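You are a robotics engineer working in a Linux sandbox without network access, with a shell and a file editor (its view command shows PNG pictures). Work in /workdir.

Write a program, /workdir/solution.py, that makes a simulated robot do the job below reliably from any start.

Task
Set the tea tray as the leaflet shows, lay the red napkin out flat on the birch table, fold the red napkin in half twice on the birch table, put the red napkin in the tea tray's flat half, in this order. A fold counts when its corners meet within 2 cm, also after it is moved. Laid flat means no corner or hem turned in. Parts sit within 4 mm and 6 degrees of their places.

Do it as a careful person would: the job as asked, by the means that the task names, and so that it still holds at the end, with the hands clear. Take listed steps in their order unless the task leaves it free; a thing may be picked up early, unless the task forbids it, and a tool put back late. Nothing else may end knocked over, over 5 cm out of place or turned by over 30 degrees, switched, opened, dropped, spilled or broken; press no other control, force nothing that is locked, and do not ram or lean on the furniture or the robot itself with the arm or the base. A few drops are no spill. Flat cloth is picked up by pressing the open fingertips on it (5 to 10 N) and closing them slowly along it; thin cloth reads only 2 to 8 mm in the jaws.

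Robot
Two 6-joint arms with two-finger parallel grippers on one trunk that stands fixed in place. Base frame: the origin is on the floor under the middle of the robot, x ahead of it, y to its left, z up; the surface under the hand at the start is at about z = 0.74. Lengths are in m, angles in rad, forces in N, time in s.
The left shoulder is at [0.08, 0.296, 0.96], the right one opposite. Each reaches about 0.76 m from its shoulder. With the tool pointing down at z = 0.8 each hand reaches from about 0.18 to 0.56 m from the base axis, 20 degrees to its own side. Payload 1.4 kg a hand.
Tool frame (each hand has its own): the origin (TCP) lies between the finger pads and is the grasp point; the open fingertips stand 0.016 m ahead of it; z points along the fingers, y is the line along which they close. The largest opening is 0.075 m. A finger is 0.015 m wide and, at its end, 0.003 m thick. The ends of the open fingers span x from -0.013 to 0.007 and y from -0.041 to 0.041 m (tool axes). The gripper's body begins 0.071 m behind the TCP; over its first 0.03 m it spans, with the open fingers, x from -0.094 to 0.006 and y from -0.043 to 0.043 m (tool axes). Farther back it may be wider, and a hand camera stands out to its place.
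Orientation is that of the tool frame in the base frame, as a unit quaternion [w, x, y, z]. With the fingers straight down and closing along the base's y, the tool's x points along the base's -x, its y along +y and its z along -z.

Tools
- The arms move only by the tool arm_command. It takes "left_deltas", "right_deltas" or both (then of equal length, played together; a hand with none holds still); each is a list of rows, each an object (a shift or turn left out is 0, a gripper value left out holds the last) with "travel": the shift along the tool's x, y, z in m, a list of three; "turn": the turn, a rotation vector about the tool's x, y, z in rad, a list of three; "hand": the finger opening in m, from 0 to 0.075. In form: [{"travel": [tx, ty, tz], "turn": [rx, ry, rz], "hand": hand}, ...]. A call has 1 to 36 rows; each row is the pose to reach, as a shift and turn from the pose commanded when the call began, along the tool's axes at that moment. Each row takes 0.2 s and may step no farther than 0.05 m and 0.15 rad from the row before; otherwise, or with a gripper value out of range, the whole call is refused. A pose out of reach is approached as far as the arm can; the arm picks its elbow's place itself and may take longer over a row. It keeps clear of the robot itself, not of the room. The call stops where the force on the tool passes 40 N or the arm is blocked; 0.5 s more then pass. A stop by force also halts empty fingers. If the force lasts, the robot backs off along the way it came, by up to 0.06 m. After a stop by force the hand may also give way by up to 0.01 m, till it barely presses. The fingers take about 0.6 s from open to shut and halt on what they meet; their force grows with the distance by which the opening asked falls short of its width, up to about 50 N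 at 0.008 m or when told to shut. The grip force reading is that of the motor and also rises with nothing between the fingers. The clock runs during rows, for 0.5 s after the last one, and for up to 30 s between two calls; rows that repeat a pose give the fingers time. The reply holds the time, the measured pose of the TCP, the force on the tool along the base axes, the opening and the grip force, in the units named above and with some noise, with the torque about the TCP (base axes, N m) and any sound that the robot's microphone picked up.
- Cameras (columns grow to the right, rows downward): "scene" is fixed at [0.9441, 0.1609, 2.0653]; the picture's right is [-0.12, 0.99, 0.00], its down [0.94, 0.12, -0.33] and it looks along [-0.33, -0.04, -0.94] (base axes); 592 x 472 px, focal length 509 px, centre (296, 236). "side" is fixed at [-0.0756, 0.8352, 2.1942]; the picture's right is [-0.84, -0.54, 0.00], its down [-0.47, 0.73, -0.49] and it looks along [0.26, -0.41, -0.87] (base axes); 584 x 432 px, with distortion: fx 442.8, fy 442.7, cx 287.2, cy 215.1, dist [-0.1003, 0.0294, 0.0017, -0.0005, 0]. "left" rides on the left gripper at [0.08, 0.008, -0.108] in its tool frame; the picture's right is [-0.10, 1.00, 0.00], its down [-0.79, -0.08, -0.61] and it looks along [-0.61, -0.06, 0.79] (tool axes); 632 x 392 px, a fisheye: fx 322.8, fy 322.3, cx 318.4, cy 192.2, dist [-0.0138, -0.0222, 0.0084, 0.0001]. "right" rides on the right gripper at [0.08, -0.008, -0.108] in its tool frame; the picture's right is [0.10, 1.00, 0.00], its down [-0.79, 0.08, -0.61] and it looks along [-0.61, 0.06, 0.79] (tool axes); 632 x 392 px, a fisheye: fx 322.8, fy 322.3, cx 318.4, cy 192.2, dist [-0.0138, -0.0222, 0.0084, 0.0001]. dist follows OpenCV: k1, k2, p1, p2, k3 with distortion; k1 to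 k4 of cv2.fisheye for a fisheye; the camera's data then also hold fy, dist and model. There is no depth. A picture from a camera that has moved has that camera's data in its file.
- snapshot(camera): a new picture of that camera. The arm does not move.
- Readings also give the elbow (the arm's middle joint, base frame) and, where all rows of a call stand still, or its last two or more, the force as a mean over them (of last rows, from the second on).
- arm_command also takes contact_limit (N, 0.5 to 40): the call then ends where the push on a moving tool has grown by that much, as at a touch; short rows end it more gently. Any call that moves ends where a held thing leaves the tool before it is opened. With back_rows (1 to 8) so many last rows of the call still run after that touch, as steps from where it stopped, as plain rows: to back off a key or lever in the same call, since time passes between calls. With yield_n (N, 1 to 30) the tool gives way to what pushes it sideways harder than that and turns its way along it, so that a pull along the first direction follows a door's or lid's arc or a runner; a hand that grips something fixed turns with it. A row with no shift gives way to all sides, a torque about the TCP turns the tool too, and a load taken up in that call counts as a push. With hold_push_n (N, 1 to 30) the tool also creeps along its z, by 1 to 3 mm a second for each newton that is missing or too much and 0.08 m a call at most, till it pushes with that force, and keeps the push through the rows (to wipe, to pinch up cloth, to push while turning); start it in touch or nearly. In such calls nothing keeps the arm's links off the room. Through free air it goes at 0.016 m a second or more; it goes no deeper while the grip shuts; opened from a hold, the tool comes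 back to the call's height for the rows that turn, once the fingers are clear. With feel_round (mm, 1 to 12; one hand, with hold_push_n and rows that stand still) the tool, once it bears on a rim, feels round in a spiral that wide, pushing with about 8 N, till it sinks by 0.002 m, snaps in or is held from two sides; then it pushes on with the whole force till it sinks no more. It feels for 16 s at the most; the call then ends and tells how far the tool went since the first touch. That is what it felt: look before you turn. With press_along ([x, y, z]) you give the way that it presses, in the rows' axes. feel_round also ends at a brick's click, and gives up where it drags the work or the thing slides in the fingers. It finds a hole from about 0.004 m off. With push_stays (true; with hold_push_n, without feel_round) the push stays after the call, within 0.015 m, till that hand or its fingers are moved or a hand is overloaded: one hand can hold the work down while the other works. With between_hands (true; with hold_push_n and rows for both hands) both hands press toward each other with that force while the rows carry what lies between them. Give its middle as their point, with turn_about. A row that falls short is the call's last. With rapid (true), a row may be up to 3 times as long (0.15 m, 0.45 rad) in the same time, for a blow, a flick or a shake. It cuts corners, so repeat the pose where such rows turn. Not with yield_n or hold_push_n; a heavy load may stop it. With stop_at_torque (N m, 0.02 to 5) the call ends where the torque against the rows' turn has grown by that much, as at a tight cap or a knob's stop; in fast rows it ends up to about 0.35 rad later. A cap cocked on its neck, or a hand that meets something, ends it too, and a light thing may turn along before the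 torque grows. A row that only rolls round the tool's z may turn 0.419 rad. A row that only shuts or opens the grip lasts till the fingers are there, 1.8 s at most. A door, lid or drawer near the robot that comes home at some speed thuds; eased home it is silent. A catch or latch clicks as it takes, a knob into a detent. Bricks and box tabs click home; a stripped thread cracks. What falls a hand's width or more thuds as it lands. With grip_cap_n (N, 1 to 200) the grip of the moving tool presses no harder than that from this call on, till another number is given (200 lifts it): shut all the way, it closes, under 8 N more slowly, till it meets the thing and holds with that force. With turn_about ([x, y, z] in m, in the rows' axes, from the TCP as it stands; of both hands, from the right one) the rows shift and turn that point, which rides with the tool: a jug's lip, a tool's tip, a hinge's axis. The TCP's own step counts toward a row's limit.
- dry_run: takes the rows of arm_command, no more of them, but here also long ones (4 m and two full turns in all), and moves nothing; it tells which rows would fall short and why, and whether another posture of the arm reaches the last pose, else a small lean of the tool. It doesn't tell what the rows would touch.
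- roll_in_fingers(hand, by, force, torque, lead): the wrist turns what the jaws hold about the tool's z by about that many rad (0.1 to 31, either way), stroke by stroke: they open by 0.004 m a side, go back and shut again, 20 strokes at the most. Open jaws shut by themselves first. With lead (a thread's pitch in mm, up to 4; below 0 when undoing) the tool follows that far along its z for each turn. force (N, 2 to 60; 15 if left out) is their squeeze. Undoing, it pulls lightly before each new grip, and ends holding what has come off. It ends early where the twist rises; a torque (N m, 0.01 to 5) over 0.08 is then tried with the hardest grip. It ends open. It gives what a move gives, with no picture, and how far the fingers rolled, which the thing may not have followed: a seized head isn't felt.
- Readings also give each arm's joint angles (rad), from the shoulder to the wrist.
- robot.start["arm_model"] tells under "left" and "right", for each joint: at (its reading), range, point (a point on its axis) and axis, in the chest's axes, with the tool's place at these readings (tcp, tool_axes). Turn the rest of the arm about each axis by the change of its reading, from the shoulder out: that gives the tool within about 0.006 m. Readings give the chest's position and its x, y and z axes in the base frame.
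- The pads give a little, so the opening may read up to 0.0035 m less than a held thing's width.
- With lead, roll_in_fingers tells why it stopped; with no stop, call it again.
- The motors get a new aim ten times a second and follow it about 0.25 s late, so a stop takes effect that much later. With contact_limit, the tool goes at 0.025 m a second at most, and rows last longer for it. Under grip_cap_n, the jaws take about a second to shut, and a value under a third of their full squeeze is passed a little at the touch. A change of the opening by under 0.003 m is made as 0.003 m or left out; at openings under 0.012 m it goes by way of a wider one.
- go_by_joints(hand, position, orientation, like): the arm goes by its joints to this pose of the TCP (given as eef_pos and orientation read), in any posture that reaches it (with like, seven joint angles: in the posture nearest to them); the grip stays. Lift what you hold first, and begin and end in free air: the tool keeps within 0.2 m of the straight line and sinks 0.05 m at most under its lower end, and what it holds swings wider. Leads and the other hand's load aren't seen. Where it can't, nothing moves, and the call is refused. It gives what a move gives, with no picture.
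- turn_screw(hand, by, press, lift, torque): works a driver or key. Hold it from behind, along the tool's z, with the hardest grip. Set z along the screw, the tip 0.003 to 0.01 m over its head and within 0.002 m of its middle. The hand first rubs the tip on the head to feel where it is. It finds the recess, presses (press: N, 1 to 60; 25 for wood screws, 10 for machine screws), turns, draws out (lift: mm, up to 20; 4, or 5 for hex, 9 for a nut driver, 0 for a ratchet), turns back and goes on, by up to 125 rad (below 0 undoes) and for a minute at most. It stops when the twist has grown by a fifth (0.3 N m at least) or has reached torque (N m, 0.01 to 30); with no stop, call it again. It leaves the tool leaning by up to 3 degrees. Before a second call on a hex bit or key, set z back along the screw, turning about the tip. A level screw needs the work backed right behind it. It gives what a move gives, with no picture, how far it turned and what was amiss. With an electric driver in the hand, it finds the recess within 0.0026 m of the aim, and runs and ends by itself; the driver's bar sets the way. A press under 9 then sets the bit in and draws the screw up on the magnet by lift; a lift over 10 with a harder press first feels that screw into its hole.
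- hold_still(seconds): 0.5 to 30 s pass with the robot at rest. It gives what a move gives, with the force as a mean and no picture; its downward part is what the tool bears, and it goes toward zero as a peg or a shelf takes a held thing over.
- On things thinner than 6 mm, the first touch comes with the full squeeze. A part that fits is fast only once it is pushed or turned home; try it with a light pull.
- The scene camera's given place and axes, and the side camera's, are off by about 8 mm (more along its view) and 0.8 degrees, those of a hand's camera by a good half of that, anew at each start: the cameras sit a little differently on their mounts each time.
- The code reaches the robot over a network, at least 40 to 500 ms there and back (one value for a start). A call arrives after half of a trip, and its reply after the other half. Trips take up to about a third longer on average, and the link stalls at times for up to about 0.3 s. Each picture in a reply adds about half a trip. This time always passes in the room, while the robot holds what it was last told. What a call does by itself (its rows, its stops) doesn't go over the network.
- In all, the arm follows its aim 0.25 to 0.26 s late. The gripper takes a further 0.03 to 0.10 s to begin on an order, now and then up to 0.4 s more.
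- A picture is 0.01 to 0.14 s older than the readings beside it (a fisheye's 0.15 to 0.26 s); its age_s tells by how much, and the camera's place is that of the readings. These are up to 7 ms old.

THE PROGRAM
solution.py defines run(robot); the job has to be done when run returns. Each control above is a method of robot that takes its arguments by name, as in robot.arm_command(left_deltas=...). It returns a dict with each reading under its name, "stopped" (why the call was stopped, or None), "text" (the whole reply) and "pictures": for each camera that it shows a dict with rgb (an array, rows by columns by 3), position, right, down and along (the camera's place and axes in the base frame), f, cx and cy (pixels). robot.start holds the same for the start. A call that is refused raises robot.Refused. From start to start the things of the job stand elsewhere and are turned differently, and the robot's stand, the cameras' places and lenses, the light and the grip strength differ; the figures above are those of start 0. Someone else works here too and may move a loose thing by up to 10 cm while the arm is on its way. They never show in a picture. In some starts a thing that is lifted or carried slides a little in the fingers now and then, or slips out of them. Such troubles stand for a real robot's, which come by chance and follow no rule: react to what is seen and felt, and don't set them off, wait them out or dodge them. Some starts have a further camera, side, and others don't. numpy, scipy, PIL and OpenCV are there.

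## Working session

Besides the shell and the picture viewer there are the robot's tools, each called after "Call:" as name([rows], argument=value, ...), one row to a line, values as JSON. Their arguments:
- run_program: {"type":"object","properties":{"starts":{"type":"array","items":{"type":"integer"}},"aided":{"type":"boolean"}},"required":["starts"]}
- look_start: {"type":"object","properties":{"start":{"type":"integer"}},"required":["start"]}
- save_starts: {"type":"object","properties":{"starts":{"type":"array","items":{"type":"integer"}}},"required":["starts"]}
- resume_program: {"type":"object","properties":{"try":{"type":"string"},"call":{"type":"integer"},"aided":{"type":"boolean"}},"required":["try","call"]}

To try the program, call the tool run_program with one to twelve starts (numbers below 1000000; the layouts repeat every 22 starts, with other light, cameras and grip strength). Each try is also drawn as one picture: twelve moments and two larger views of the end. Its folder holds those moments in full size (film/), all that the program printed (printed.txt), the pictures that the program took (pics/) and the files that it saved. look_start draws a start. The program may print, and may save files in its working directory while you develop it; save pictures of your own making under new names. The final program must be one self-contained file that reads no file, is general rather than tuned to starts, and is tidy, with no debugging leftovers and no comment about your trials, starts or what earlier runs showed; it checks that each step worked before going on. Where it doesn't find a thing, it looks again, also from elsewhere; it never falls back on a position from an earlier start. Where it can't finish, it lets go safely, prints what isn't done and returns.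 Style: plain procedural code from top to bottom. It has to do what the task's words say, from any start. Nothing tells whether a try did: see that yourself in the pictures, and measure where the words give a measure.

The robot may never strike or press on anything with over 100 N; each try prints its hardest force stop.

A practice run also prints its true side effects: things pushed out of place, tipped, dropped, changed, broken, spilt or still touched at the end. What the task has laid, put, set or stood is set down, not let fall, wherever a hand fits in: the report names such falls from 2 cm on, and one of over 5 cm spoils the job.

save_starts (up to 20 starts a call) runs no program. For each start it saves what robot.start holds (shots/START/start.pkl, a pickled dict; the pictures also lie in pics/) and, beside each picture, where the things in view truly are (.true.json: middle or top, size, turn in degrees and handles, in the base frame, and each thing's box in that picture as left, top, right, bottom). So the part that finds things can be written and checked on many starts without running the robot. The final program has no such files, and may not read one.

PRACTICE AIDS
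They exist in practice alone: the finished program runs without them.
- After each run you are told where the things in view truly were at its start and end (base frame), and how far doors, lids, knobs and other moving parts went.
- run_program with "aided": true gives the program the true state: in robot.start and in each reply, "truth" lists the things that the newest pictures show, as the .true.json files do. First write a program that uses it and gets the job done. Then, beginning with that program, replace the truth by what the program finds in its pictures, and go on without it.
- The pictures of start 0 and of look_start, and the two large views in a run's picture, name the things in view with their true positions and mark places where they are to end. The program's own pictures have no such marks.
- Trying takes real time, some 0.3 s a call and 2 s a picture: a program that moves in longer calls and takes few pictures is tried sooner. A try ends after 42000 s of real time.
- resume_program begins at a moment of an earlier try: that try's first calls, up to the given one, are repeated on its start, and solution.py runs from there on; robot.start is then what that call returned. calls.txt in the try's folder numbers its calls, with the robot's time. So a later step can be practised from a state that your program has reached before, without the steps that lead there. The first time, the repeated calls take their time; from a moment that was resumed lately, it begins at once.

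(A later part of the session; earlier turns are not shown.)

```bash
cd /workdir && cat src/c_room.py
```

```text
# ---------------------------------------------------------------- table, drying board and tray

TABLE = np.array([0.4, 0.6])             # half sizes
BOARD = np.array([0.039, 0.2495])
TRAY = np.array([0.1094, 0.1854])
BOARD_TOP = 0.008
TRAY_FLOOR, TRAY_INSERT, TRAY_RIM = 0.005, 0.0143, 0.021
TRAY_INSIDE = np.array([0.104, 0.1798])
INSERT_EDGE = 0.0266                       # the flat half lies to the right of this line
RECESSES = {"mint tea tin": (0.0525, 0.1408, 0.0254), "sugar pot": (0.0524, 0.0613, 0.0224),
            "tea cup": (-0.0521, 0.1048, 0.0294)}
FURNITURE = ("table", "board", "tray")


def box_outline(half, height, eye, step, counts, inset):
    """The silhouette of a flat box: its foot on the sides that face the eye, its top on the others."""
    edges = []
    for axis in (0, 1):
        for side in (-1, 1):
            outward, along = side * np.eye(3)[axis], np.eye(3)[1 - axis] * (half[1 - axis] - inset)
            middle = outward * half[axis] + UP * (0 if side * eye[axis] > half[axis] else height)
            edges.append(edge(middle - along, middle + along, outward, step, counts[axis]))
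    return np.vstack(edges)


def furniture_outline(name, eye):
    """The outline of the table, board or tray in its own frame, for an eye given in that frame."""
    if name == "table":
        return box_outline(TABLE, 0, eye, -BRIGHTER, (50, 30), 0.02)
    if name == "board":
        return box_outline(BOARD, BOARD_TOP, eye, (0.3, 0.0, -1.0), (36, 8), 0.008)
    edges = [ring((x, y, TRAY_INSERT), radius, BRIGHTER) for x, y, radius in RECESSES.values()]
    edges.append(edge((-0.09, INSERT_EDGE, TRAY_INSERT), (0.09, INSERT_EDGE, TRAY_INSERT), (0, 1, 0), BRIGHTER))
    for side in (-1, 1):
        x, z = side * TRAY_INSIDE[0], TRAY_RIM if side * eye[0] > TRAY_INSIDE[0] else TRAY_INSERT
        edges.append(edge((x, 0.035, z), (x, 0.165, z), (-side, 0, 0), BRIGHTER, 16))
    y, z = TRAY_INSIDE[1], TRAY_RIM if eye[1] > TRAY_INSIDE[1] else TRAY_INSERT
    edges.append(edge((-0.09, y, z), (0.09, y, z), (0, -1, 0), BRIGHTER, 16))
    return np.vstack(edges + [box_outline(TRAY, TRAY_RIM, eye, BRIGHTER, (24, 14), 0.015)])


def room_outline(places, camera, names=FURNITURE):
    frames = {name: on_table(places[name]) for name in names}
    return np.vstack([placed(frame, furniture_outline(name, apply(inverse(frame), camera[:3, 3])))
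                      for name, frame in frames.items()])


def search_furniture(view, name, around, ranges, blur):
    """The best place (x, y, yaw) of the table, board or tray in a picture, among those round a given one."""
    best = (-np.inf, None)
    shifts = grid(*ranges[:2])
    for (yaw,) in grid(ranges[2]):
        place = np.add(around, (0, 0, yaw))
        outline = room_outline({name: place}, view["pose"], [name])[::2]
        scores = match_scores(view, outline, outline[:, :3] + np.c_[shifts, 0 * shifts[:, 0]][:, None], blur)
        if scores.max() > best[0]:
            best = (scores.max(), place + np.r_[shifts[scores.argmax()], 0])
    return best[1]


def fit_furniture(view, name, place):
    """Refine the place of the table, board or tray in one picture; also tells how well it fits."""
    def model(x):
        return view["pose"], room_outline({name: x}, view["pose"], [name]), []

    place, _, found = fit(place, np.array([0.02, 0.02, 0.1]), [(view, range(3), model)], (5, 4, 3, 2, 2))
    return place, agreement(found)[0]


def find_furniture(w, view, name):
    """Look for the table, board or tray anywhere before the robot."""
    if name == "table":
        around, ranges = (0.65, 0.0, 0), ((0.3, 0.012), (0.4, 0.012), (9 * DEG, 1.5 * DEG))
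    else:
        around = w["places"]["table"] + (-0.15, 0, 0)
        ranges = ((0.24, 0.008), (0.4, 0.008), (36 * DEG if name == "tray" else 12 * DEG, 3 * DEG))
        x, y = TABLE - 0.012
        inside = project(view, apply(on_table(w["places"]["table"]), [(-x, -y, 0), (x, -y, 0), (x, y, 0), (-x, y, 0)]))
        view = dict(view, free=view["free"] * cv2.fillConvexPoly(0 * view["free"], np.int32(np.round(inside)), 1))
    place = search_furniture(view, name, around, ranges, 2.0)
    place = search_furniture(view, name, place, ((0.012, 0.003), (0.012, 0.003), (3 * DEG, DEG)), 1.0)
    return fit_furniture(view, name, place)


# ---------------------------------------------------------------- calibration

def finger_outline(width):
    """The fingertips as their own camera sees them, in the tool frame."""
    back = np.linspace(0.05, 1, 14)
    z, edges = TIP - 0.036 * back, []
    for side in (-1, 1):
        outer = np.c_[0.007 + 0 * z, side * (width / 2 + 0.0014 + 0.0046 * back + 0.0027 * back ** 2), z]
        inner = np.c_[-0.0056 - 0.0262 * back, side * width / 2 + 0 * z, z]
        end = np.array([0.0047, side * (width / 2 + 0.001), TIP])
        edges += [outline_of(outer, unit(np.gradient(outer, axis=0)), (0, side, 0), BRIGHTER),
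                  outline_of(inner, unit(np.gradient(inner, axis=0)), (0, -side, 0), BRIGHTER),
                  edge(end - (0, 0.0004, 0), end + (0, 0.0004, 0), (0.8, 0, 0.6), BRIGHTER, 4)]
    return np.vstack(edges)


def finger_view(w, hand, views):
    """The mean of a hand's pictures, in which only its fingers stay sharp; sets the camera's seat by them."""
    view = dict(views[0], rgb=np.mean([v["rgb"] for v in views], 0), free=np.ones_like(views[0]["free"]), blurred={})
    outline, mount = finger_outline(view["openings"][hand]), w["mounts"][hand]
    shifts = grid((0.012, 0.001), (0.012, 0.001), (0.018, 0.002))
    scores = match_scores(view, outline, outline[:, :3] - (shifts @ mount[:3, :3].T)[:, None], 1.5, mount)
    w["errors"][hand][15:] = np.r_[shifts[scores.argmax()], 0, 0, 0]
    return view


def rough_turn(w, view):
    """The turn of a hand camera about its own place that best lays the room's outline on the picture."""
    camera = view["pose"]
    for limit, step, blur in ((9 * DEG, 1.5 * DEG, 5.0), (1.5 * DEG, 0.5 * DEG, 2.0)):
        outline = room_outline(w["places"], camera)[::2]
        turns = Rotation.from_rotvec(grid((limit, step), (limit, step), (limit, step))).as_matrix()
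        candidates = (outline[:, :3] - camera[:3, 3]) @ turns + camera[:3, 3]
        best = turns[match_scores(view, outline, candidates, blur, camera).argmax()]
        camera = pose(camera[:3, 3], best @ camera[:3, :3])
    return camera


def adjust(w, views, fingers, reaches):
    """Fit the arms' and cameras' errors and the furniture's places to all pictures at once."""
    blocks = {name: (w["places"][name], w["places"][name], np.array([0.05, 0.05, 0.1])) for name in FURNITURE}
    for name, errors in w["errors"].items():
        sigma = ARM_SIGMA if name in HANDS else np.r_[0.008, 0.008, 0.016, [0.014] * 3]
        blocks[name] = (errors, 0 * errors, sigma)
    ends = np.cumsum([len(block[0]) for block in blocks.values()])
    where = {name: np.arange(end - len(blocks[name][0]), end) for name, end in zip(blocks, ends)}

    def room_model(view):
        def model(x):
            camera = camera_pose(w, view, x[where[view["name"]]])
            return camera, room_outline({name: x[where[name]] for name in FURNITURE}, camera), []
        return view, np.r_[np.arange(9), where[view["name"]]], model

    def finger_model(view):
        hand = view["name"]
        outline = np.tile(finger_outline(view["openings"][hand]), (3, 1))
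        return view, where[hand][15:], lambda x: (w["mounts"][hand] @ small_motion(x[where[hand][15:]]), outline, [])

    x, expected, sigma = (np.concatenate(part) for part in zip(*blocks.values()))
    models = [room_model(view) for view in views] + [finger_model(view) for view in fingers]
    x, _, found = fit(x, sigma, models, reaches, expected)
    w["places"].update({name: x[where[name]] for name in FURNITURE})
    w["errors"].update({name: x[where[name]] for name in w["errors"]})
    for view in views:
        view["pose"] = camera_pose(w, view, w["errors"][view["name"]])
        view["free"] = free_area(w, view)
    return found


def first_errors(w, hand, views):
    """Start an arm's errors from the camera poses that its pictures suggest one by one."""
    seen = []
    for view in views:
        view["free"] = free_area(w, view)
        start = rough_turn(w, view)

        def model(x):
            return start @ small_motion(x), room_outline(w["places"], start), []

        x, covariance, found = fit(np.zeros(6), np.r_[[0.02] * 3, [0.05] * 3], [(view, range(6), model)],
                                   (12, 9, 7, 5, 4, 3, 2))
        if agreement(found)[0] > 0.45:
            seen.append((view, start @ small_motion(x), np.sqrt(np.diag(covariance)) + np.r_[[0.005] * 3, [0.01] * 3]))
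    free = np.arange(15)

    def misfit(x):
        errors = np.r_[x, w["errors"][hand][15:]]
        gaps = [(inverse(camera) @ camera_pose(w, view, errors), sigma) for view, camera, sigma in seen]
        return np.concatenate([x / ARM_SIGMA[free]] + [np.r_[gap[:3, 3], rotvec(gap[:3, :3])] / s for gap, s in gaps])

    w["errors"][hand][free] = least_squares(misfit, np.zeros(15), x_scale=ARM_SIGMA[free], loss="soft_l1").x


def table_tint(w, views):
    """The colour that one camera gives the table top."""
    spots = grid((0.36, 0.02), (0.56, 0.02), (0, 1))
    spots = apply(on_table(w["places"]["table"]), spots[spots[:, 0] < 0])
    seen = [(view, project(view, spots)) for view in views]
    colours = np.vstack([sample(view["rgb"], pixels)[sample(view["free"], pixels) > 0.99] for view, pixels in seen])
    plain = (colours.max(1) < max(246, np.percentile(colours.max(1), 8) + 1)) & (chroma(colours).sum(1) < 0.25)
    return np.median(chroma(colours[plain]), 0).astype(np.float32)


def reachable_look(w, hand, position, azimuth, lean):
    """A pose to look from: the one asked for, leaned farther out and drawn in as the arm needs."""
    position = np.array(position, float)
    for _ in range(12):
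        for extra in (0, 5 * DEG, 10 * DEG, 15 * DEG):
            target = pose(position, tool(azimuth, lean + extra))
            if joint_room(w, hand, target) > 0.08:
                return target
        position[:2] -= 0.02 * unit(position[:2] - w["arms"][hand]["base"][:2])
    return target


def park(w, hands=HANDS):
    """Take hands up and out to their own sides."""
    rests = {hand: pose((0.22, side * 0.46, 1.0), tool(side * 45 * DEG, 0)) for hand, side in zip(HANDS, (1, -1))}
    return go_high(w, {hand: rests[hand] for hand in hands}, OPEN, 0.92)


def calibration_poses(w):
    board, tray, table = (w["places"][name] for name in ("board", "tray", "table"))
    near, right = table[0] - TABLE[0], table[1] - TABLE[1]
    looks = {"left": [(board[0] - 0.065, board[1] + 0.17, 0.96, 15, -10), (board[0] - 0.065, board[1], 0.97, 0, -10),
                      (board[0] - 0.065, board[1] - 0.19, 0.96, -15, -10), (near + 0.15, board[1] - 0.25, 0.92, -60, 15),
                      (tray[0] - 0.08, tray[1] - 0.06, 0.9, 30, 10), (tray[0] - 0.02, tray[1] + 0.12, 0.88, 15, 30),
                      (tray[0] - 0.08, tray[1] + 0.22, 0.92, -35, 10)],
             "right": [(near + 0.1, board[1] - 0.35, 0.95, 60, 0), (near + 0.2, board[1] - 0.36, 0.89, 70, 25),
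                       (near + 0.1, board[1] - 0.42, 0.92, 15, -10), (near + 0.04, right + 0.16, 0.95, -40, -15),
                       (near + 0.2, right + 0.25, 0.9, 80, 15), (near + 0.03, right + 0.25, 0.98, 30, -10)]}
    return {hand: [reachable_look(w, hand, look[:3], look[3] * DEG, look[4] * DEG) for look in looks[hand]]
            for hand in HANDS}


def calibrate(w):
    """Find the furniture, and learn from it how the cameras and the arms differ from their readings."""
    park(w)
    for _ in range(3):
        fixed = [take(w, name) for name in w["fixed"]]
        w["places"] = {}
        for name in FURNITURE:
            w["places"][name], share = find_furniture(w, fixed[0], name)
            print(name, w["places"][name], share)  #DBG
        views, fingers = {}, []
        for hand, targets in calibration_poses(w).items():
            views[hand] = []
            for target in targets:
                move(w, hand, target, grip=OPEN, rest=2)
                views[hand].append(take(w, hand))
            park(w, [hand])
            fingers.append(finger_view(w, hand, views[hand]))
            first_errors(w, hand, views[hand])
        everything = fixed[:1] + views["left"] + views["right"]
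        for view in everything:
            view["pose"] = camera_pose(w, view, w["errors"][view["name"]])
        found = adjust(w, everything, fingers, (12, 9, 7, 5, 4, 3, 2, 2))
        shares = [agreement([one])[0] for one in found]
        print("calibration", np.round(shares, 2), w["places"], w["errors"])  #DBG
        if np.mean(shares) > 0.6 and min(shares[-2:]) > 0.5:
            views[fixed[0]["name"]] = fixed[:1]
            w["table tint"] = {name: table_tint(w, views[name]) for name in views}
            return views["left"][:3] + fixed[:1]
    raise RuntimeError("the table, the drying board and the tray could not be made out")
```

```bash
cd /workdir && sed -n 1,330p src/d_parts.py
```

```text
# ---------------------------------------------------------------- seeing the parts
# A part is a stack of drums (radius, foot, top) on its own z axis. "bore" is the radius of its opening; "grip" is
# the radius by which it is held and how low the fingertips may go; "step" is the colour step at its silhouette;
# "tint" is its colour beside the table's, with the leeway.

GREEN, TEAL = (-0.55, -0.12, 0.45, 0.24), (-0.8, 0.2, 0.55, 0.2)
BAMBOO, WHITE = (0.17, -0.18, 0.13, 0.17), (-0.1, 0.2, 0.11, 0.16)
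PARTS = {
    "mint tea tin": {"drums": [(0.0244, 0.0005, 0.06)], "grip": (0.0244, 0.028), "tint": GREEN},
    "sugar pot": {"drums": [(0.021, 0.0015, 0.044)], "bore": 0.018, "grip": (0.021, 0.02), "tint": WHITE},
    "sugar pot lid": {"drums": [(0.0165, 0.0015, 0.008), (0.0215, 0.008, 0.018)], "grip": (0.0215, 0.008),
                      "tint": BAMBOO, "on": "sugar pot", "sinks": 0.0075},
    "tea cup": {"drums": [(0.028, 0.002, 0.072)], "bore": 0.025, "grip": (0.028, 0.036), "tint": TEAL},
    "tea infuser": {"drums": [(0.0235, 0.0015, 0.042), (0.029, 0.042, 0.054)], "bore": 0.022, "grip": (0.029, 0.042),
                    "tint": WHITE, "on": "tea cup", "sinks": 0.043},
    "cup lid": {"drums": [(0.0212, 0.0015, 0.007), (0.029, 0.007, 0.0115), (0.009, 0.019, 0.03)], "grip": (0.009, 0.019),
                "tint": TEAL, "on": "tea infuser", "sinks": 0.007},
}
PLAINEST_FIRST = ("mint tea tin", "tea cup", "cup lid", "sugar pot lid", "tea infuser", "sugar pot")


def height(name):
    return PARTS[name]["drums"][-1][2]


def widest(name):
    """Radius and top of a part's widest drum."""
    radius, _, top = max(PARTS[name]["drums"])
    return radius, top


def part_outline(name, frame, eye):
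    """A part's rims and sides, for the part at pose `frame`; some of them lie behind the part itself."""
    part, edges = PARTS[name], []
    x, y, _ = apply(inverse(frame), eye)
    for radius, foot, top in part["drums"]:
        count = 16 if radius < 0.01 else 40
        edges += [ring(UP * top, radius, ANY, count), ring(UP * foot, radius, ANY, count)]
        for side in (-1, 1):
            angle = np.arctan2(y, x) + side * np.arccos(min(1.0, radius / (np.hypot(x, y) + 1e-9)))
            outward = np.array([np.cos(angle), np.sin(angle), 0])
            edges.append(edge(radius * outward + UP * (foot + 0.002), radius * outward + UP * (top - 0.002), outward,
                              ANY, int((top - foot) / 0.003) + 1))
    if "bore" in part:
        edges.append(ring(UP * height(name), part["bore"], BRIGHTER))
    return placed(frame, np.vstack(edges))


def drums_of(frames):
    return [(frame,) + drum for name, frame in frames.items() for drum in PARTS[name]["drums"]]


def insert_drums(tray):
    """The tray's insert, as far as it hides what stands in its recesses."""
    return [(on_table(tray) @ pose((x, y, 0)), radius + 0.003, 0, TRAY_INSERT) for x, y, radius in RECESSES.values()]


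def at_each(frames, points):
    """The same points of a thing, for each of many poses of it."""
    return points @ frames[:, :3, :3].swapaxes(1, 2) + frames[:, None, :3, 3]


def resting_poses(w, name, spots):
    """The poses in which a part can rest with its foot over these spots: upright, or leaning off the board."""
    board, foot = on_table(w["places"]["board"]), PARTS[name]["drums"][0][0] - 0.0015
    spots = np.c_[spots, np.full(len(spots), TABLE_Z)]
    local = apply(inverse(board), spots)[:, :2]
    beyond = np.abs(local) - BOARD
    inside = beyond.max(1) <= 0
    outward = np.where(inside[:, None], beyond == beyond.max(1, keepdims=True), np.maximum(beyond, 0))
    off = np.where(inside, beyond.max(1), np.linalg.norm(outward, axis=1))
    downhill = np.cross(UP, unit(outward * np.sign(local)) @ board[:3, :2].T)
    lean = np.arctan(BOARD_TOP / np.maximum(off + 0.95 * foot, 0.01))
    tray = apply(inverse(on_table(w["places"]["tray"])), spots)[:, :2]
    level = np.where(np.all(np.abs(tray) < TRAY, 1), np.where(tray[:, 1] > INSERT_EDGE, TRAY_INSERT, TRAY_FLOOR),
                     np.where(off < 0.003, BOARD_TOP, 0))
    frames = np.tile(np.eye(4), (2, len(spots), 1, 1))
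    frames[1, :, :3, :3] = Rotation.from_rotvec(downhill * lean[:, None]).as_matrix()
    frames[:, :, :3, 3] = spots + np.array([level, foot * np.sin(lean)])[:, :, None] * UP
    return frames[np.array([(off < 0.003) | (off > foot - 0.003), (off > -0.01) & (off < foot + 0.002)])]


def tint_share(w, view, name, frames):
    """For each pose of a part: how much of its picture has its colour, and how much of it shows."""
    radius, top = widest(name)
    foot = max(PARTS[name]["drums"])[1]
    body = np.vstack([0.75 * radius * spokes(6) + UP * z for z in (top, 0.5 * (foot + top), 0.8 * foot + 0.2 * top)])
    pixels = project(view, at_each(frames, body))
    tint, shows = PARTS[name]["tint"], sample(view["free"], pixels)
    gaps = (sample(tints(w, view), pixels) - tint[:2]) / tint[2:]
    return np.mean(shows / (1 + np.sum(gaps ** 2, -1) ** 3), 1), shows.mean(1)


def outline_scores(view, name, frames, drums):
    """For each pose of a part: how well its outline fits a picture."""
    eye, scores = view["pose"][:3, 3], np.zeros(len(frames))
    rays = frames[:, :3, 3] - eye
    groups = np.unique(np.round(np.c_[unit(rays) / 0.15, frames[:, :2, 2] / 0.1]), axis=0, return_inverse=True)[1].ravel()
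    maps = edge_maps(view, 3.5)
    for group in range(groups.max() + 1):
        members = np.flatnonzero(groups == group)
        middle = frames[members[len(members) // 2]]
        outline = part_outline(name, middle, eye)
        outline = outline[~hidden(outline[:, :3], eye, drums + drums_of({name: middle}))]
        normals = in_picture(view, view["pose"], outline)[1]
        ways = np.round(np.arctan2(normals[:, 1], normals[:, 0]) * 12 / np.pi).astype(int) % 12
        pixels = np.round(project(view, at_each(frames[members], apply(inverse(middle), outline[:, :3])))).astype(int)
        pixels = np.clip(pixels, 0, np.array(maps.shape[:0:-1]) - 1)
        scores[members] = maps[ways, pixels[..., 1], pixels[..., 0]].sum(1)
    return scores


def nudged(frame, x):
    return frame @ small_motion(np.r_[x, 0])


def other_drums(w, name):
    return drums_of({other: frame for other, frame in w["parts"].items() if other != name}) + insert_drums(w["places"]["tray"])


def fit_part(w, name, views, start, sigma):
    """Refine a part's pose; also tells how well it fits (0 to 1)."""
    drums = other_drums(w, name)

    def model_for(view):
        def model(x):
            frame = nudged(start, x)
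            return view["pose"], part_outline(name, frame, view["pose"][:3, 3]), drums + drums_of({name: frame})
        return view, range(5), model

    x, _, found = fit(np.zeros(5), np.array(sigma), [model_for(view) for view in views], (4, 3, 2, 2))
    return nudged(start, x), agreement(found)[0]


def best_pose(w, name, views, frames, sigma=None, expected=None):
    """The pose near one of `frames` in which a part best fits the pictures, and how well it does (0 to 1)."""
    share, shows = np.sum([tint_share(w, view, name, frames) for view in views], 0)
    share = share / np.maximum(shows, 0.4 * len(views))
    frames, share, best = frames[share > 0.25], share[share > 0.25], (0.0, None, 0.0)
    if not len(frames):
        return best[1:]
    views, drums = [view for view in views if view["name"] in HANDS], other_drums(w, name)
    scores = np.sqrt(np.minimum(share, 0.5)) * sum(outline_scores(view, name, frames, drums) for view in views)
    if expected is not None:
        ends = np.array([(0, 0, 0), UP * height(name)])
        scores *= 1 - np.minimum(np.linalg.norm(at_each(frames, ends) - apply(expected, ends), axis=2).max(1) * 25, 0.12)
    plainest = scores.max()
    while scores.max() > max(0.6 * plainest, 0):
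        start = frames[scores.argmax()]
        tilt = (3 if start[2, 2] < np.cos(4 * DEG) else 0.6) * DEG
        frame, fits = fit_part(w, name, views, start, sigma or (0.003, 0.003, 0.0015, tilt, tilt))
        best = max(best, (fits * scores.max(), frame, fits), key=lambda entry: entry[0])
        like = np.linalg.norm(frames[:, :3, 3] - start[:3, 3], axis=1) < 0.006
        scores[like & (frames[:, :3, 2] @ start[:3, 2] > np.cos(5 * DEG))] = 0
        plainest *= 1.08
    return best[1:]


def free_poses(w, name, spots):
    """The resting poses of a part over these spots that no other part is in the way of."""
    frames = resting_poses(w, name, spots)
    for other, frame in w["parts"].items():
        if other != name:
            gaps = np.linalg.norm(frames[:, :2, 3] - frame[:2, 3], axis=1)
            frames = frames[gaps > 0.8 * (widest(name)[0] + widest(other)[0])]
    return frames


def find_parts(w, views):
    """Find the parts that aren't set yet. Returns the names of those that weren't found."""
    spots = grid((0.22, 0.003), (0.45, 0.003), (0, 1)) + (-0.18, 0.15, 0)
    spots = apply(on_table(w["places"]["table"]), spots)[:, :2]
    w["parts"] = {name: w["parts"][name] for name in w["set"]}
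    for name in PLAINEST_FIRST:
        if name not in w["set"]:
            frame, share = best_pose(w, name, views, free_poses(w, name, spots))
            if share > 0.35:
                w["parts"][name] = frame
    return [name for name in PARTS if name not in w["parts"]]


def move_tray(w, place):
    """Note a new place of the tray, and of the parts that are set in it."""
    motion = on_table(place) @ inverse(on_table(w["places"]["tray"]))
    w["parts"].update({name: motion @ w["parts"][name] for name in w["set"]})
    w["places"]["tray"] = place


def fit_room(w, view, start, marks):
    """Fit to a picture a hand camera's own motion (6), the tray's (3) and that of the part set last (2).

    `marks` are further outlines that lie on the table.
    """
    hand, tray = view["name"], on_table(w["places"]["tray"])
    tip = inverse(w["mounts"][hand] @ small_motion(w["errors"][hand][15:]))

    def model_for(names):
        def model(x):
            camera, places = view["pose"] @ small_motion(x[:6]), dict(w["places"], tray=w["places"]["tray"] + x[6:9])
            frames = dict(w["parts"])
            frames.update({name: shifted(frames[name], np.r_[x[9:], 0]) for name in w["set"][-1:]})
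            frames.update({name: on_table(places["tray"]) @ inverse(tray) @ frames[name] for name in w["set"]})
            outlines = [part_outline(name, frames[name], camera[:3, 3]) for name in w["set"]] if "tray" in names else marks
            if hand in w["held"]:
                frames[w["held"][hand][0]] = camera @ tip @ w["held"][hand][1]
            drums = [(frame, radius + 0.002 * (name not in w["set"]), foot, top)
                     for name, frame in frames.items() for radius, foot, top in PARTS[name]["drums"]]
            drums += [drum for name, drum in zip(RECESSES, insert_drums(places["tray"])) if name in w["set"]]
            return camera, np.vstack([room_outline(places, camera, names)] + outlines), drums
        return view, range(11), model

    sigma = np.r_[[0.003] * 3, [0.008] * 3, 0.001, 0.001, 0.005, 0.0005, 0.0005]
    x, _, found = fit(np.r_[start[:3, 3], rotvec(start[:3, :3]), np.zeros(5)], sigma,
                      [model_for(["tray"]), model_for(["table", "board"])], (12, 9, 7, 5, 3, 2, 2), np.zeros(11))
    return x, found


def look(w, hand, *marks):
    """A picture of a hand's camera; the furniture in it corrects the hand's pose and the tray's place."""
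    remember(w)  #DBG
    view = take(w, hand)
    starts = [np.eye(4), inverse(view["pose"]) @ w["local"][hand] @ view["pose"]]
    x, found = max((fit_room(w, view, start, list(marks)) for start in starts), key=lambda result: agreement(result[1])[1])
    if found[0][0].sum() > 80 and agreement(found[:1])[0] < 0.4:
        place, share = search_tray(view, w["places"]["tray"])
        print("  tray moved?", place, w["places"]["tray"], share)  #DBG
        if share > 0.5:
            move_tray(w, place)
            x, found = fit_room(w, view, starts[0], list(marks))
    print("  look", len(w["robot"].log) - 1, np.round([agreement([one]) for one in found], 2).ravel(), np.round(x * 1000, 1))  #DBG
    if agreement(found)[0] > 0.35:
        w["local"][hand] = view["pose"] @ small_motion(x[:6]) @ inverse(view["pose"])
        move_tray(w, w["places"]["tray"] + x[6:9])
        w["parts"].update({name: shifted(w["parts"][name], np.r_[x[9:], 0]) for name in w["set"][-1:]})
    return dict(view, pose=w["local"][hand] @ view["pose"])


def search_tray(view, around):
    """Look for a tray that has been moved; also tells how well the place found fits."""
    place = search_furniture(view, "tray", around, ((0.11, 0.005), (0.11, 0.005), (20 * DEG, 2 * DEG)), 4.0)
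    place = search_furniture(view, "tray", place, ((0.006, 0.0015), (0.006, 0.0015), (2 * DEG, 0.5 * DEG)), 1.5)
    return fit_furniture(view, "tray", place)


def near_poses(frame, shifts):
    frames = np.tile(frame, (len(shifts), 1, 1))
    frames[:, :3, 3] += shifts
    return frames


def see_loose(w, view, name, within):
    """Find a loose part again near its last place. True if it is there."""
    shifts = grid((within, 0.0012), (within, 0.0012), (0, 1))
    frames = np.vstack([free_poses(w, name, w["parts"][name][:2, 3] + shifts[:, :2]), near_poses(w["parts"][name], shifts)])
    frame, share = best_pose(w, name, [view], frames, expected=w["parts"][name])
    if share > 0.35:
        w["parts"][name] = frame
        print("    loose", np.round(apply(frame, UP * height(name) / 2), 4), round(np.arccos(frame[2, 2]) / DEG, 1), round(share, 2), truth(w, name))  #DBG
    return share > 0.35


def see_held(w, view):
    """Find how the part in a hand sits between its fingers; the farther a pose is from the last, the better it has to fit."""
    hand = view["name"]
    name, held = w["held"][hand]
    tip = hand_pose(w, hand)
    if PARTS[name]["grip"][0] == widest(name)[0]:
        view = dict(view, free=free_area(w, view, fingers=False))
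    short = height(name) - PARTS[name]["grip"][1] < 0.02
    shifts = grid((0.009, 0.0012), (0.001, 0.001), (0.009, 0.0012)) @ tip[:3, :3].T
    turns = grid((6 * DEG * short, 6 * DEG), (21 * DEG, 1.5 * DEG), (0, 1))
    frames = np.vstack([near_poses(tip @ pose(UP * 0.01, rot(turn)) @ pose(UP * -0.01) @ held, shifts) for turn in turns])
    sigma = (0.002, 0.0007, 0.002, (2 if short else 0.5) * DEG, 3 * DEG)
    fits = [fit_part(w, name, [view], tip @ held, (0.0005, 0.0005, 0.0005, 0.2 * DEG, 0.4 * DEG)),
            fit_part(w, name, [view], tip @ held, (0.0015, 0.001, 0.0015, 2 * DEG, 2 * DEG)),
            best_pose(w, name, [view], frames, sigma, tip @ held)]
    shares = np.array([share for _, share in fits])
    w["parts"][name] = fits[np.argmax(np.maximum(shares, (0.25, 0, 0)) - (0, 0.1, 0.24))][0]
    w["held"][hand] = name, inverse(tip) @ w["parts"][name]
    print("    held", np.round(w["held"][hand][1][:3, 3] * 1000, 1), np.round(w["held"][hand][1][:2, 2] / DEG, 1), np.round(shares, 2))  #DBG


def goal_of(w, name):
    """Where a part belongs, and how deep it goes in."""
    if name in RECESSES:
        return on_table(w["places"]["tray"]) @ pose(RECESSES[name][:2] + (TRAY_FLOOR,)), TRAY_INSERT - TRAY_FLOOR
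    below, sinks = PARTS[name]["on"], PARTS[name]["sinks"]
    return pose(apply(w["parts"][below], UP * (height(below) - sinks))), sinks


def see_seated(w, view, name):
    """Find a part that was let go at its place. True if it sits there; if it is perched, its pose is noted."""
    goal, _ = goal_of(w, name)
    middle, tilts = pose(UP * height(name) / 2), grid((20 * DEG, 4 * DEG), (20 * DEG, 4 * DEG))
    shifts = grid((0.006, 0.0015), (0.006, 0.0015), (0.006, 0.002)) + 0.004 * UP
    frames = np.vstack([near_poses(nudged(goal @ middle, np.r_[0, 0, 0, tilt]) @ inverse(middle), shifts)
                        for tilt in tilts[np.linalg.norm(tilts, axis=1) < 21 * DEG]])
    frame, share = best_pose(w, name, [view], frames, expected=goal)
    if share < 0.3:
        del w["parts"][name]
        return False
    off = (frame @ middle - goal @ middle)[:3, 3]
    print("    seated?", np.round(off * 1000, 1), round(np.arccos(frame[2, 2]) / DEG, 1), round(share, 2), truth(w, name))  #DBG
    seated = np.linalg.norm(off[:2]) < 0.004 and off[2] < 0.0035 and frame[2, 2] > np.cos(6.5 * DEG)
    w["parts"][name] = goal if seated else frame
    return seated


# ---------------------------------------------------------------- planning grasps

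PLATE = (0.178, 0.8, 0.895)                # the robot's own plate: front, underside, top
TRAVEL_Z = 0.89


def hand_points(width):
    """Points on the fingers, the gripper's body, its camera and the wrist, in the tool frame."""
    camera = box_corners((0.074, 0.102), (-0.023, 0.023), (-0.104, -0.132))
    stalk = box_corners((0.0, 0.08), (-0.012, 0.012), (-0.11, -0.13))
    wrist = box_corners((-0.08, -0.005), (-0.035, 0.035), (-0.1, -0.2))
    shares = np.linspace(0, 0.5, 3)[:, None, None, None]
    points = np.vstack([(solid[:, None] * shares + solid[None] * (1 - shares)).reshape(-1, 3)
                        for solid in hand_solids(width) + [camera, stalk, wrist]])
    return np.unique(points.round(4), axis=0)


HAND_POINTS = np.vstack([box_corners((0.102,), (-0.023, 0.023), (-0.104, -0.132)), (0.05, 0, -0.12),
                         box_corners((-0.094, 0.008), (-0.05, 0.05), (-0.062, -0.1)),
                         box_corners((0,), (-0.035, 0.035), (0, -0.03))])
```

```bash
cd /workdir && sed -n 331,610p src/d_parts.py
```

```text
def clearance(w, points, but=()):
    """How far a set of points, or each of many sets, keeps from the table and from what stands on it."""
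    tray, board = (apply(inverse(on_table(w["places"][name])), points) for name in ("tray", "board"))
    gaps = [tray[..., 2],
            np.maximum(np.max(np.abs(board[..., :2]) - BOARD, -1), board[..., 2] - BOARD_TOP),
            np.maximum(np.max(np.abs(tray[..., :2]) - TRAY, -1), tray[..., 2] - TRAY_RIM)]
    for name, frame in w["parts"].items():
        if name not in but:
            x, y, z = np.moveaxis(apply(inverse(frame), points), -1, 0)
            gaps.append(np.maximum(np.hypot(x, y) - widest(name)[0], z - height(name)))
    return np.min(gaps, (0, -1))


def plate_clearance(points):
    x, _, z = np.moveaxis(points, -1, 0)
    return np.max([x - PLATE[0], PLATE[1] - z, z - PLATE[2]], 0).min(-1) - 0.005


def facing(frame, azimuth):
    """A round part's pose, turned about its own axis so that its x axis points toward `azimuth`."""
    side = unit(np.cross(frame[:3, 2], (np.cos(azimuth), np.sin(azimuth), 0)))
    return pose(frame[:3, 3], np.c_[np.cross(side, frame[:3, 2]), side, frame[:3, 2]])


def grip_of(name, lean):
    """The tool's pose in a part's frame when it holds the part at this lean."""
    axes = tool(0, lean)
    on_axis = np.array([0.0005 + 0.003 * np.clip(lean / (35 * DEG), -1, 1), 0, TIP - 0.004 * abs(np.sin(lean))])
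    lowest = max((x - on_axis[0]) * np.sin(lean) for x in (-0.006, 0.007)) + (TIP - on_axis[2]) * np.cos(lean)
    return pose(UP * (PARTS[name]["grip"][1] + lowest) - axes @ on_axis, axes)


def wide_for(name):
    return min(OPEN, 2 * PARTS[name]["grip"][0] + 0.02)


def rise_for(name):
    """How far the hand goes up from a part for its fingers to be well clear of it."""
    return height(name) - PARTS[name]["grip"][1] + 0.02


def best_azimuth(w, hand, name, frame, grip, rise, but):
    """The side from which to hold a part at `frame`, and a mark for it: below 0 it can't be done."""
    radial = np.arctan2(*(frame[:3, 3] - w["arms"][hand]["base"])[1::-1])
    points, best = hand_points(wide_for(name)), (-np.inf, 0.0)
    for turn in np.array([0, 15, -15, 30, -30, 45, -45, 60, -60, 75, -75, 90, -90]) * DEG:
        targets = [facing(frame, radial + turn) @ pose(UP * up) @ grip for up in (0, rise)]
        room = min(joint_room(w, hand, target) for target in targets)
        swept = np.vstack([apply(target, points) for target in targets])
        gap = min(clearance(w, swept, but), plate_clearance(swept))
        mark = min(1.0, room / 0.15, (gap - 0.002) / 0.009) - 0.12 * abs(turn)
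        best = max(best, (mark, radial + turn))
        if best[0] >= 1 - 0.12 * abs(turn):
            break
    return best


def stack_of(name):
    """A part and those that it comes to lie on."""
    return [name] + (stack_of(PARTS[name]["on"]) if "on" in PARTS[name] else [])


def plan_move(w, hand, name):
    """The lean and azimuth with which a part is best taken: so that it can be set in its place, if that can be."""
    plans, (goal, depth) = [], goal_of(w, name)
    for lean in np.arange(-40, 56, 5) * DEG:
        grip = grip_of(name, lean)
        taking, azimuth = best_azimuth(w, hand, name, w["parts"][name], grip, rise_for(name), [name])
        setting = best_azimuth(w, hand, name, goal, grip, depth + 0.02, stack_of(name))[0] if lean >= 0 else -1
        mark = taking + 0.5 * min(setting, 0.7) * (setting > 0.15) + 0.1 * setting * (setting > 0.7)
        plans.append((mark - 0.2 * abs(lean - 15 * DEG), lean, azimuth, taking, setting))
    print("  plan", name, np.round(max(plans)[3:], 2), np.round(np.array(max(plans)[1:3]) / DEG))  #DBG
    return max(plans)[1:3]


def low_route(w, hand, target):
    """Poses that carry the held part to the tool pose `target`: round or over the others, and no higher than needed."""
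    name, held = w["held"][hand]
    body = np.vstack([radius * spokes(12) + UP * z for radius, foot, top in PARTS[name]["drums"] for z in (foot, top)])
    points, here, routes = np.vstack([hand_points(opening(w, hand)), apply(held, body)]), aim(w, hand), []
    for *detour, early in grid((0.08, 0.08), (0.08, 0.08), (0, 1), (1, 1)):
        route = [pose(between(here, target, share)[:3, 3] + np.sin(share * np.pi) * np.array(detour),
                      between(here, target, share + early * share * (1 - share))[:3, :3]) for share in np.linspace(0, 1, 21)]
        levels = np.full(len(route), min(here[2, 3], target[2, 3]))
        for index, step in enumerate(route):
            while clearance(w, apply(step, points) + UP * (levels[index] - step[2, 3]), [name]) < 0.012:
                levels[index] += 0.006
        levels = np.max([np.pad(levels, 1)[first:first + len(route)] for first in range(3)], 0)
        levels = np.maximum(levels, np.linspace(here[2, 3], target[2, 3], len(route)))
        route = [shifted(step, UP * (level - step[2, 3])) for step, level in zip(route, levels)]
        room = min(min(joint_room(w, hand, step), 10 * plate_clearance(apply(step, points))) for step in route[2:-2:2])
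        cost = np.mean(levels) + 0.08 * np.linalg.norm(detour) + 0.002 * abs(early) + 2 * max(0, 0.05 - room)
        routes.append((cost, route + [target]))
    return min(routes, key=lambda entry: entry[0])[1]


# ---------------------------------------------------------------- setting the tray

def high_route(w, hand, target, level=TRAVEL_Z):
    """Poses that lead up over all that stands on the table, across by the joints, and down to a pose."""
    arm, corners = w["arms"][hand], [shifted(end, UP * max(0, level - end[2, 3])) for end in (aim(w, hand), target)]
    for index, corner in enumerate(corners):
        drawn_back = [corner @ pose((0, 0, -back)) for back in np.arange(0, 0.1, 0.01)]
        corners[index] = max(drawn_back, key=lambda end: min(0.05, joint_room(w, hand, end)))
    first, last = (np.clip(solve_joints(arm, as_read(w, hand, end)), *(arm["range"] + (0.08, -0.08)).T) for end in corners)
    across = [best_correction(w, hand, q) @ forward(arm, q)[0] for q in np.linspace(first, last, 7)]
    raised = [[shifted(step, share * UP * max(0, level - 0.02 - step[2, 3])) for share in (1, 0.7, 0.4, 0)] for step in across]
    return [max(steps, key=lambda step: min(0.02, joint_room(w, hand, step))) for steps in raised] + [target]


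def travel(w, hand, target, **options):
    """Go to a pose by the high route, and come to rest. True if the hand has got there."""
    done = any(move(w, hand, *high_route(w, hand, target), **options) for _ in range(3))
    come_to_rest(w)
    return done


def holds(w, hand):
    return abs(opening(w, hand) + 0.001 - 2 * PARTS[w["held"][hand][0]]["grip"][0]) < 0.005


def let_go(w, hand):
    """Open the fingers and draw the hand up from the part that it held."""
    name, _ = w["held"].pop(hand)
    set_grip(w, hand, wide_for(name))
    move(w, hand, shifted(aim(w, hand), UP * rise_for(name)), speed=0.08)
    come_to_rest(w)


def pick(w, hand, name):
    """Take a loose part and lift it a little. True if it is in the hand."""
    def above(gap):
        return facing(w["parts"][name], azimuth) @ pose(UP * gap) @ grip_of(name, lean)

    lean, azimuth = plan_move(w, hand, name)
    if not (travel(w, hand, above(rise_for(name) + 0.015), grip=OPEN) and see_loose(w, look(w, hand), name, 0.02)):
        return False
    lean, azimuth = plan_move(w, hand, name)
    come_down(w, hand, above(rise_for(name) - 0.004), grip=wide_for(name))
    for gap in (0.009, 0):
        if not (see_loose(w, look(w, hand), name, 0.01) and sink_to(w, hand, above(gap), contact_limit=15)):
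            move(w, hand, above(rise_for(name)), speed=0.08)
            return False
    set_grip(w, hand, 0, grip_cap_n=30)
    w["held"][hand] = name, inverse(grip_of(name, lean))
    print("  gripped", opening(w, hand), truth(w, name))  #DBG
    if holds(w, hand):
        move(w, hand, shifted(hand_pose(w, hand), 0.02 * UP), speed=0.06)
        come_to_rest(w)
    if not holds(w, hand):
        let_go(w, hand)
        return False
    see_held(w, look(w, hand))
    return True


def free_stand(w, hand, tried):
    """The best pose on the drying board for the held part, away from the `tried` ones."""
    name, held = w["held"][hand]
    spots = apply(on_table(w["places"]["board"]), grid((0.01, 0.01), (BOARD[1] - 0.03, 0.01), (0, 1)) + UP * BOARD_TOP)
    disc = np.vstack([share * (widest(name)[0] + 0.015) * spokes(16) for share in (0.3, 0.65, 1)]) + 0.015 * UP
    gaps = clearance(w, spots[:, None] + disc, [name])
    for frame in tried:
        gaps -= 0.1 * (np.linalg.norm(spots - frame[:3, 3], axis=1) < 0.045)
    choices = []
    for spot, gap in zip(spots, gaps):
        if gap >= min(0, gaps.max()):
            mark, azimuth = best_azimuth(w, hand, name, pose(spot), inverse(held), rise_for(name), [name])
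            choices.append((mark + 20 * gap - np.linalg.norm(spot - w["parts"][name][:3, 3]), facing(pose(spot), azimuth)))
    print("  aside", np.round(max(c[0] for c in choices), 2), np.round(max(choices, key=lambda c: c[0])[1][:3, 3], 3))  #DBG
    return max(choices, key=lambda choice: choice[0])[1]


def put_aside(w, hand):
    """Stand the held part on a free spot of the drying board, from where it can be taken anew."""
    def holding_at(level):
        return shifted(tried[-1], level * UP) @ inverse(w["held"][hand][1])

    name, tried = w["held"][hand][0], []
    for _ in range(3):
        tried.append(free_stand(w, hand, tried))
        move(w, hand, *low_route(w, hand, holding_at(0.02)), speed=0.12)
        come_to_rest(w)
        see_held(w, look(w, hand))
        sink_to(w, hand, holding_at(0.009), contact_limit=10)
        move(w, hand, holding_at(-0.002), speed=0.02, contact_limit=6)
        if hand_pose(w, hand)[2, 3] < holding_at(0.011)[2, 3] or len(tried) == 3:
            break
        move(w, hand, shifted(aim(w, hand), 0.02 * UP), speed=0.06)
    let_go(w, hand)
    w["parts"][name] = tried[-1]


def seat(w, hand, azimuth):
    """Line the held part up over its place and lower it in. True if it has gone all the way down."""
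    name = w["held"][hand][0]

    def offset():
        see_held(w, look(w, hand))
        print("  over", np.round((w["parts"][name][:3, 3] - goal_of(w, name)[0][:3, 3]) * 1000, 1), round(np.arccos(w["parts"][name][2, 2]) / DEG, 1), truth(w, name))  #DBG
        return w["parts"][name][:3, 3] - goal_of(w, name)[0][:3, 3]

    off = offset()
    for gap, leeway in ((0.012, 0), (0.005, 0.001), (0.005, 0.001), (0.005, 0.0014), (0.005, 0.002)):
        goal, depth = goal_of(w, name)
        target = shifted(facing(goal, azimuth), UP * (depth + gap)) @ inverse(w["held"][hand][1])
        come_down(w, hand, target)
        if not holds(w, hand) or hand_pose(w, hand)[2, 3] > target[2, 3] + 0.007:
            return False
        off = offset()
        if np.linalg.norm(off[:2]) < leeway:
            break
    for level in (depth - 0.006, -0.002)[int(depth < 0.015):]:
        move(w, hand, shifted(aim(w, hand), UP * (level - off[2])), speed=0.02, contact_limit=10)
        come_to_rest(w)
        off = offset()
        if not holds(w, hand) or off[2] > max(level, 0) + 0.0035:
            return False
    return True


def place(w, hand):
    """Set the held part in its place, or back on the board if it can't be done with this grip. True if it is set."""
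    name, (goal, depth) = w["held"][hand][0], goal_of(w, w["held"][hand][0])
    for _ in range(3):
        held = w["held"][hand][1]
        mark, azimuth = best_azimuth(w, hand, name, goal, inverse(held), depth + 0.02, stack_of(name))
        if mark < 0.05 or abs(held[1, 2]) > np.sin(5 * DEG) or held[0, 2] > np.sin(12 * DEG):
            break
        move(w, hand, *low_route(w, hand, shifted(facing(goal, azimuth), UP * (depth + 0.026)) @ inverse(held)), speed=0.12)
        come_to_rest(w)
        if holds(w, hand) and seat(w, hand, azimuth):
            let_go(w, hand)
            return see_seated(w, look(w, hand), name)
        if not holds(w, hand):
            break
        rise = max(0.035, goal[2, 3] + depth + 0.03 - w["parts"][name][2, 3])
        move(w, hand, shifted(aim(w, hand), UP * rise), speed=0.06)
    if holds(w, hand):
        put_aside(w, hand)
    else:
        let_go(w, hand)
        del w["parts"][name]
    return False


def survey(w):
    """Look over the board and the tray, and find the loose parts anew."""
    park(w, ["left"])
    views, targets = [take(w, w["fixed"][0])], calibration_poses(w)["left"]
    for target in targets[:3] + targets[4:6]:
        travel(w, "left", target)
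        views.append(look(w, "left"))
    find_parts(w, views)


def set_tray(w, views):
    """Set the parts in the leaflet's order."""
    find_parts(w, views)
    for name in PARTS:
        for _ in range(6):
            print("==", name, w["reading"]["t"])  #DBG
            if name not in w["parts"]:
                survey(w)
            if name not in w["parts"]:
                continue
            if not pick(w, "left", name):
                del w["parts"][name]
            elif place(w, "left"):
                w["set"].append(name)
                print("  SET", truth(w, name))  #DBG
                break
        else:
            raise RuntimeError("the " + name + " could not be set in its place")
```

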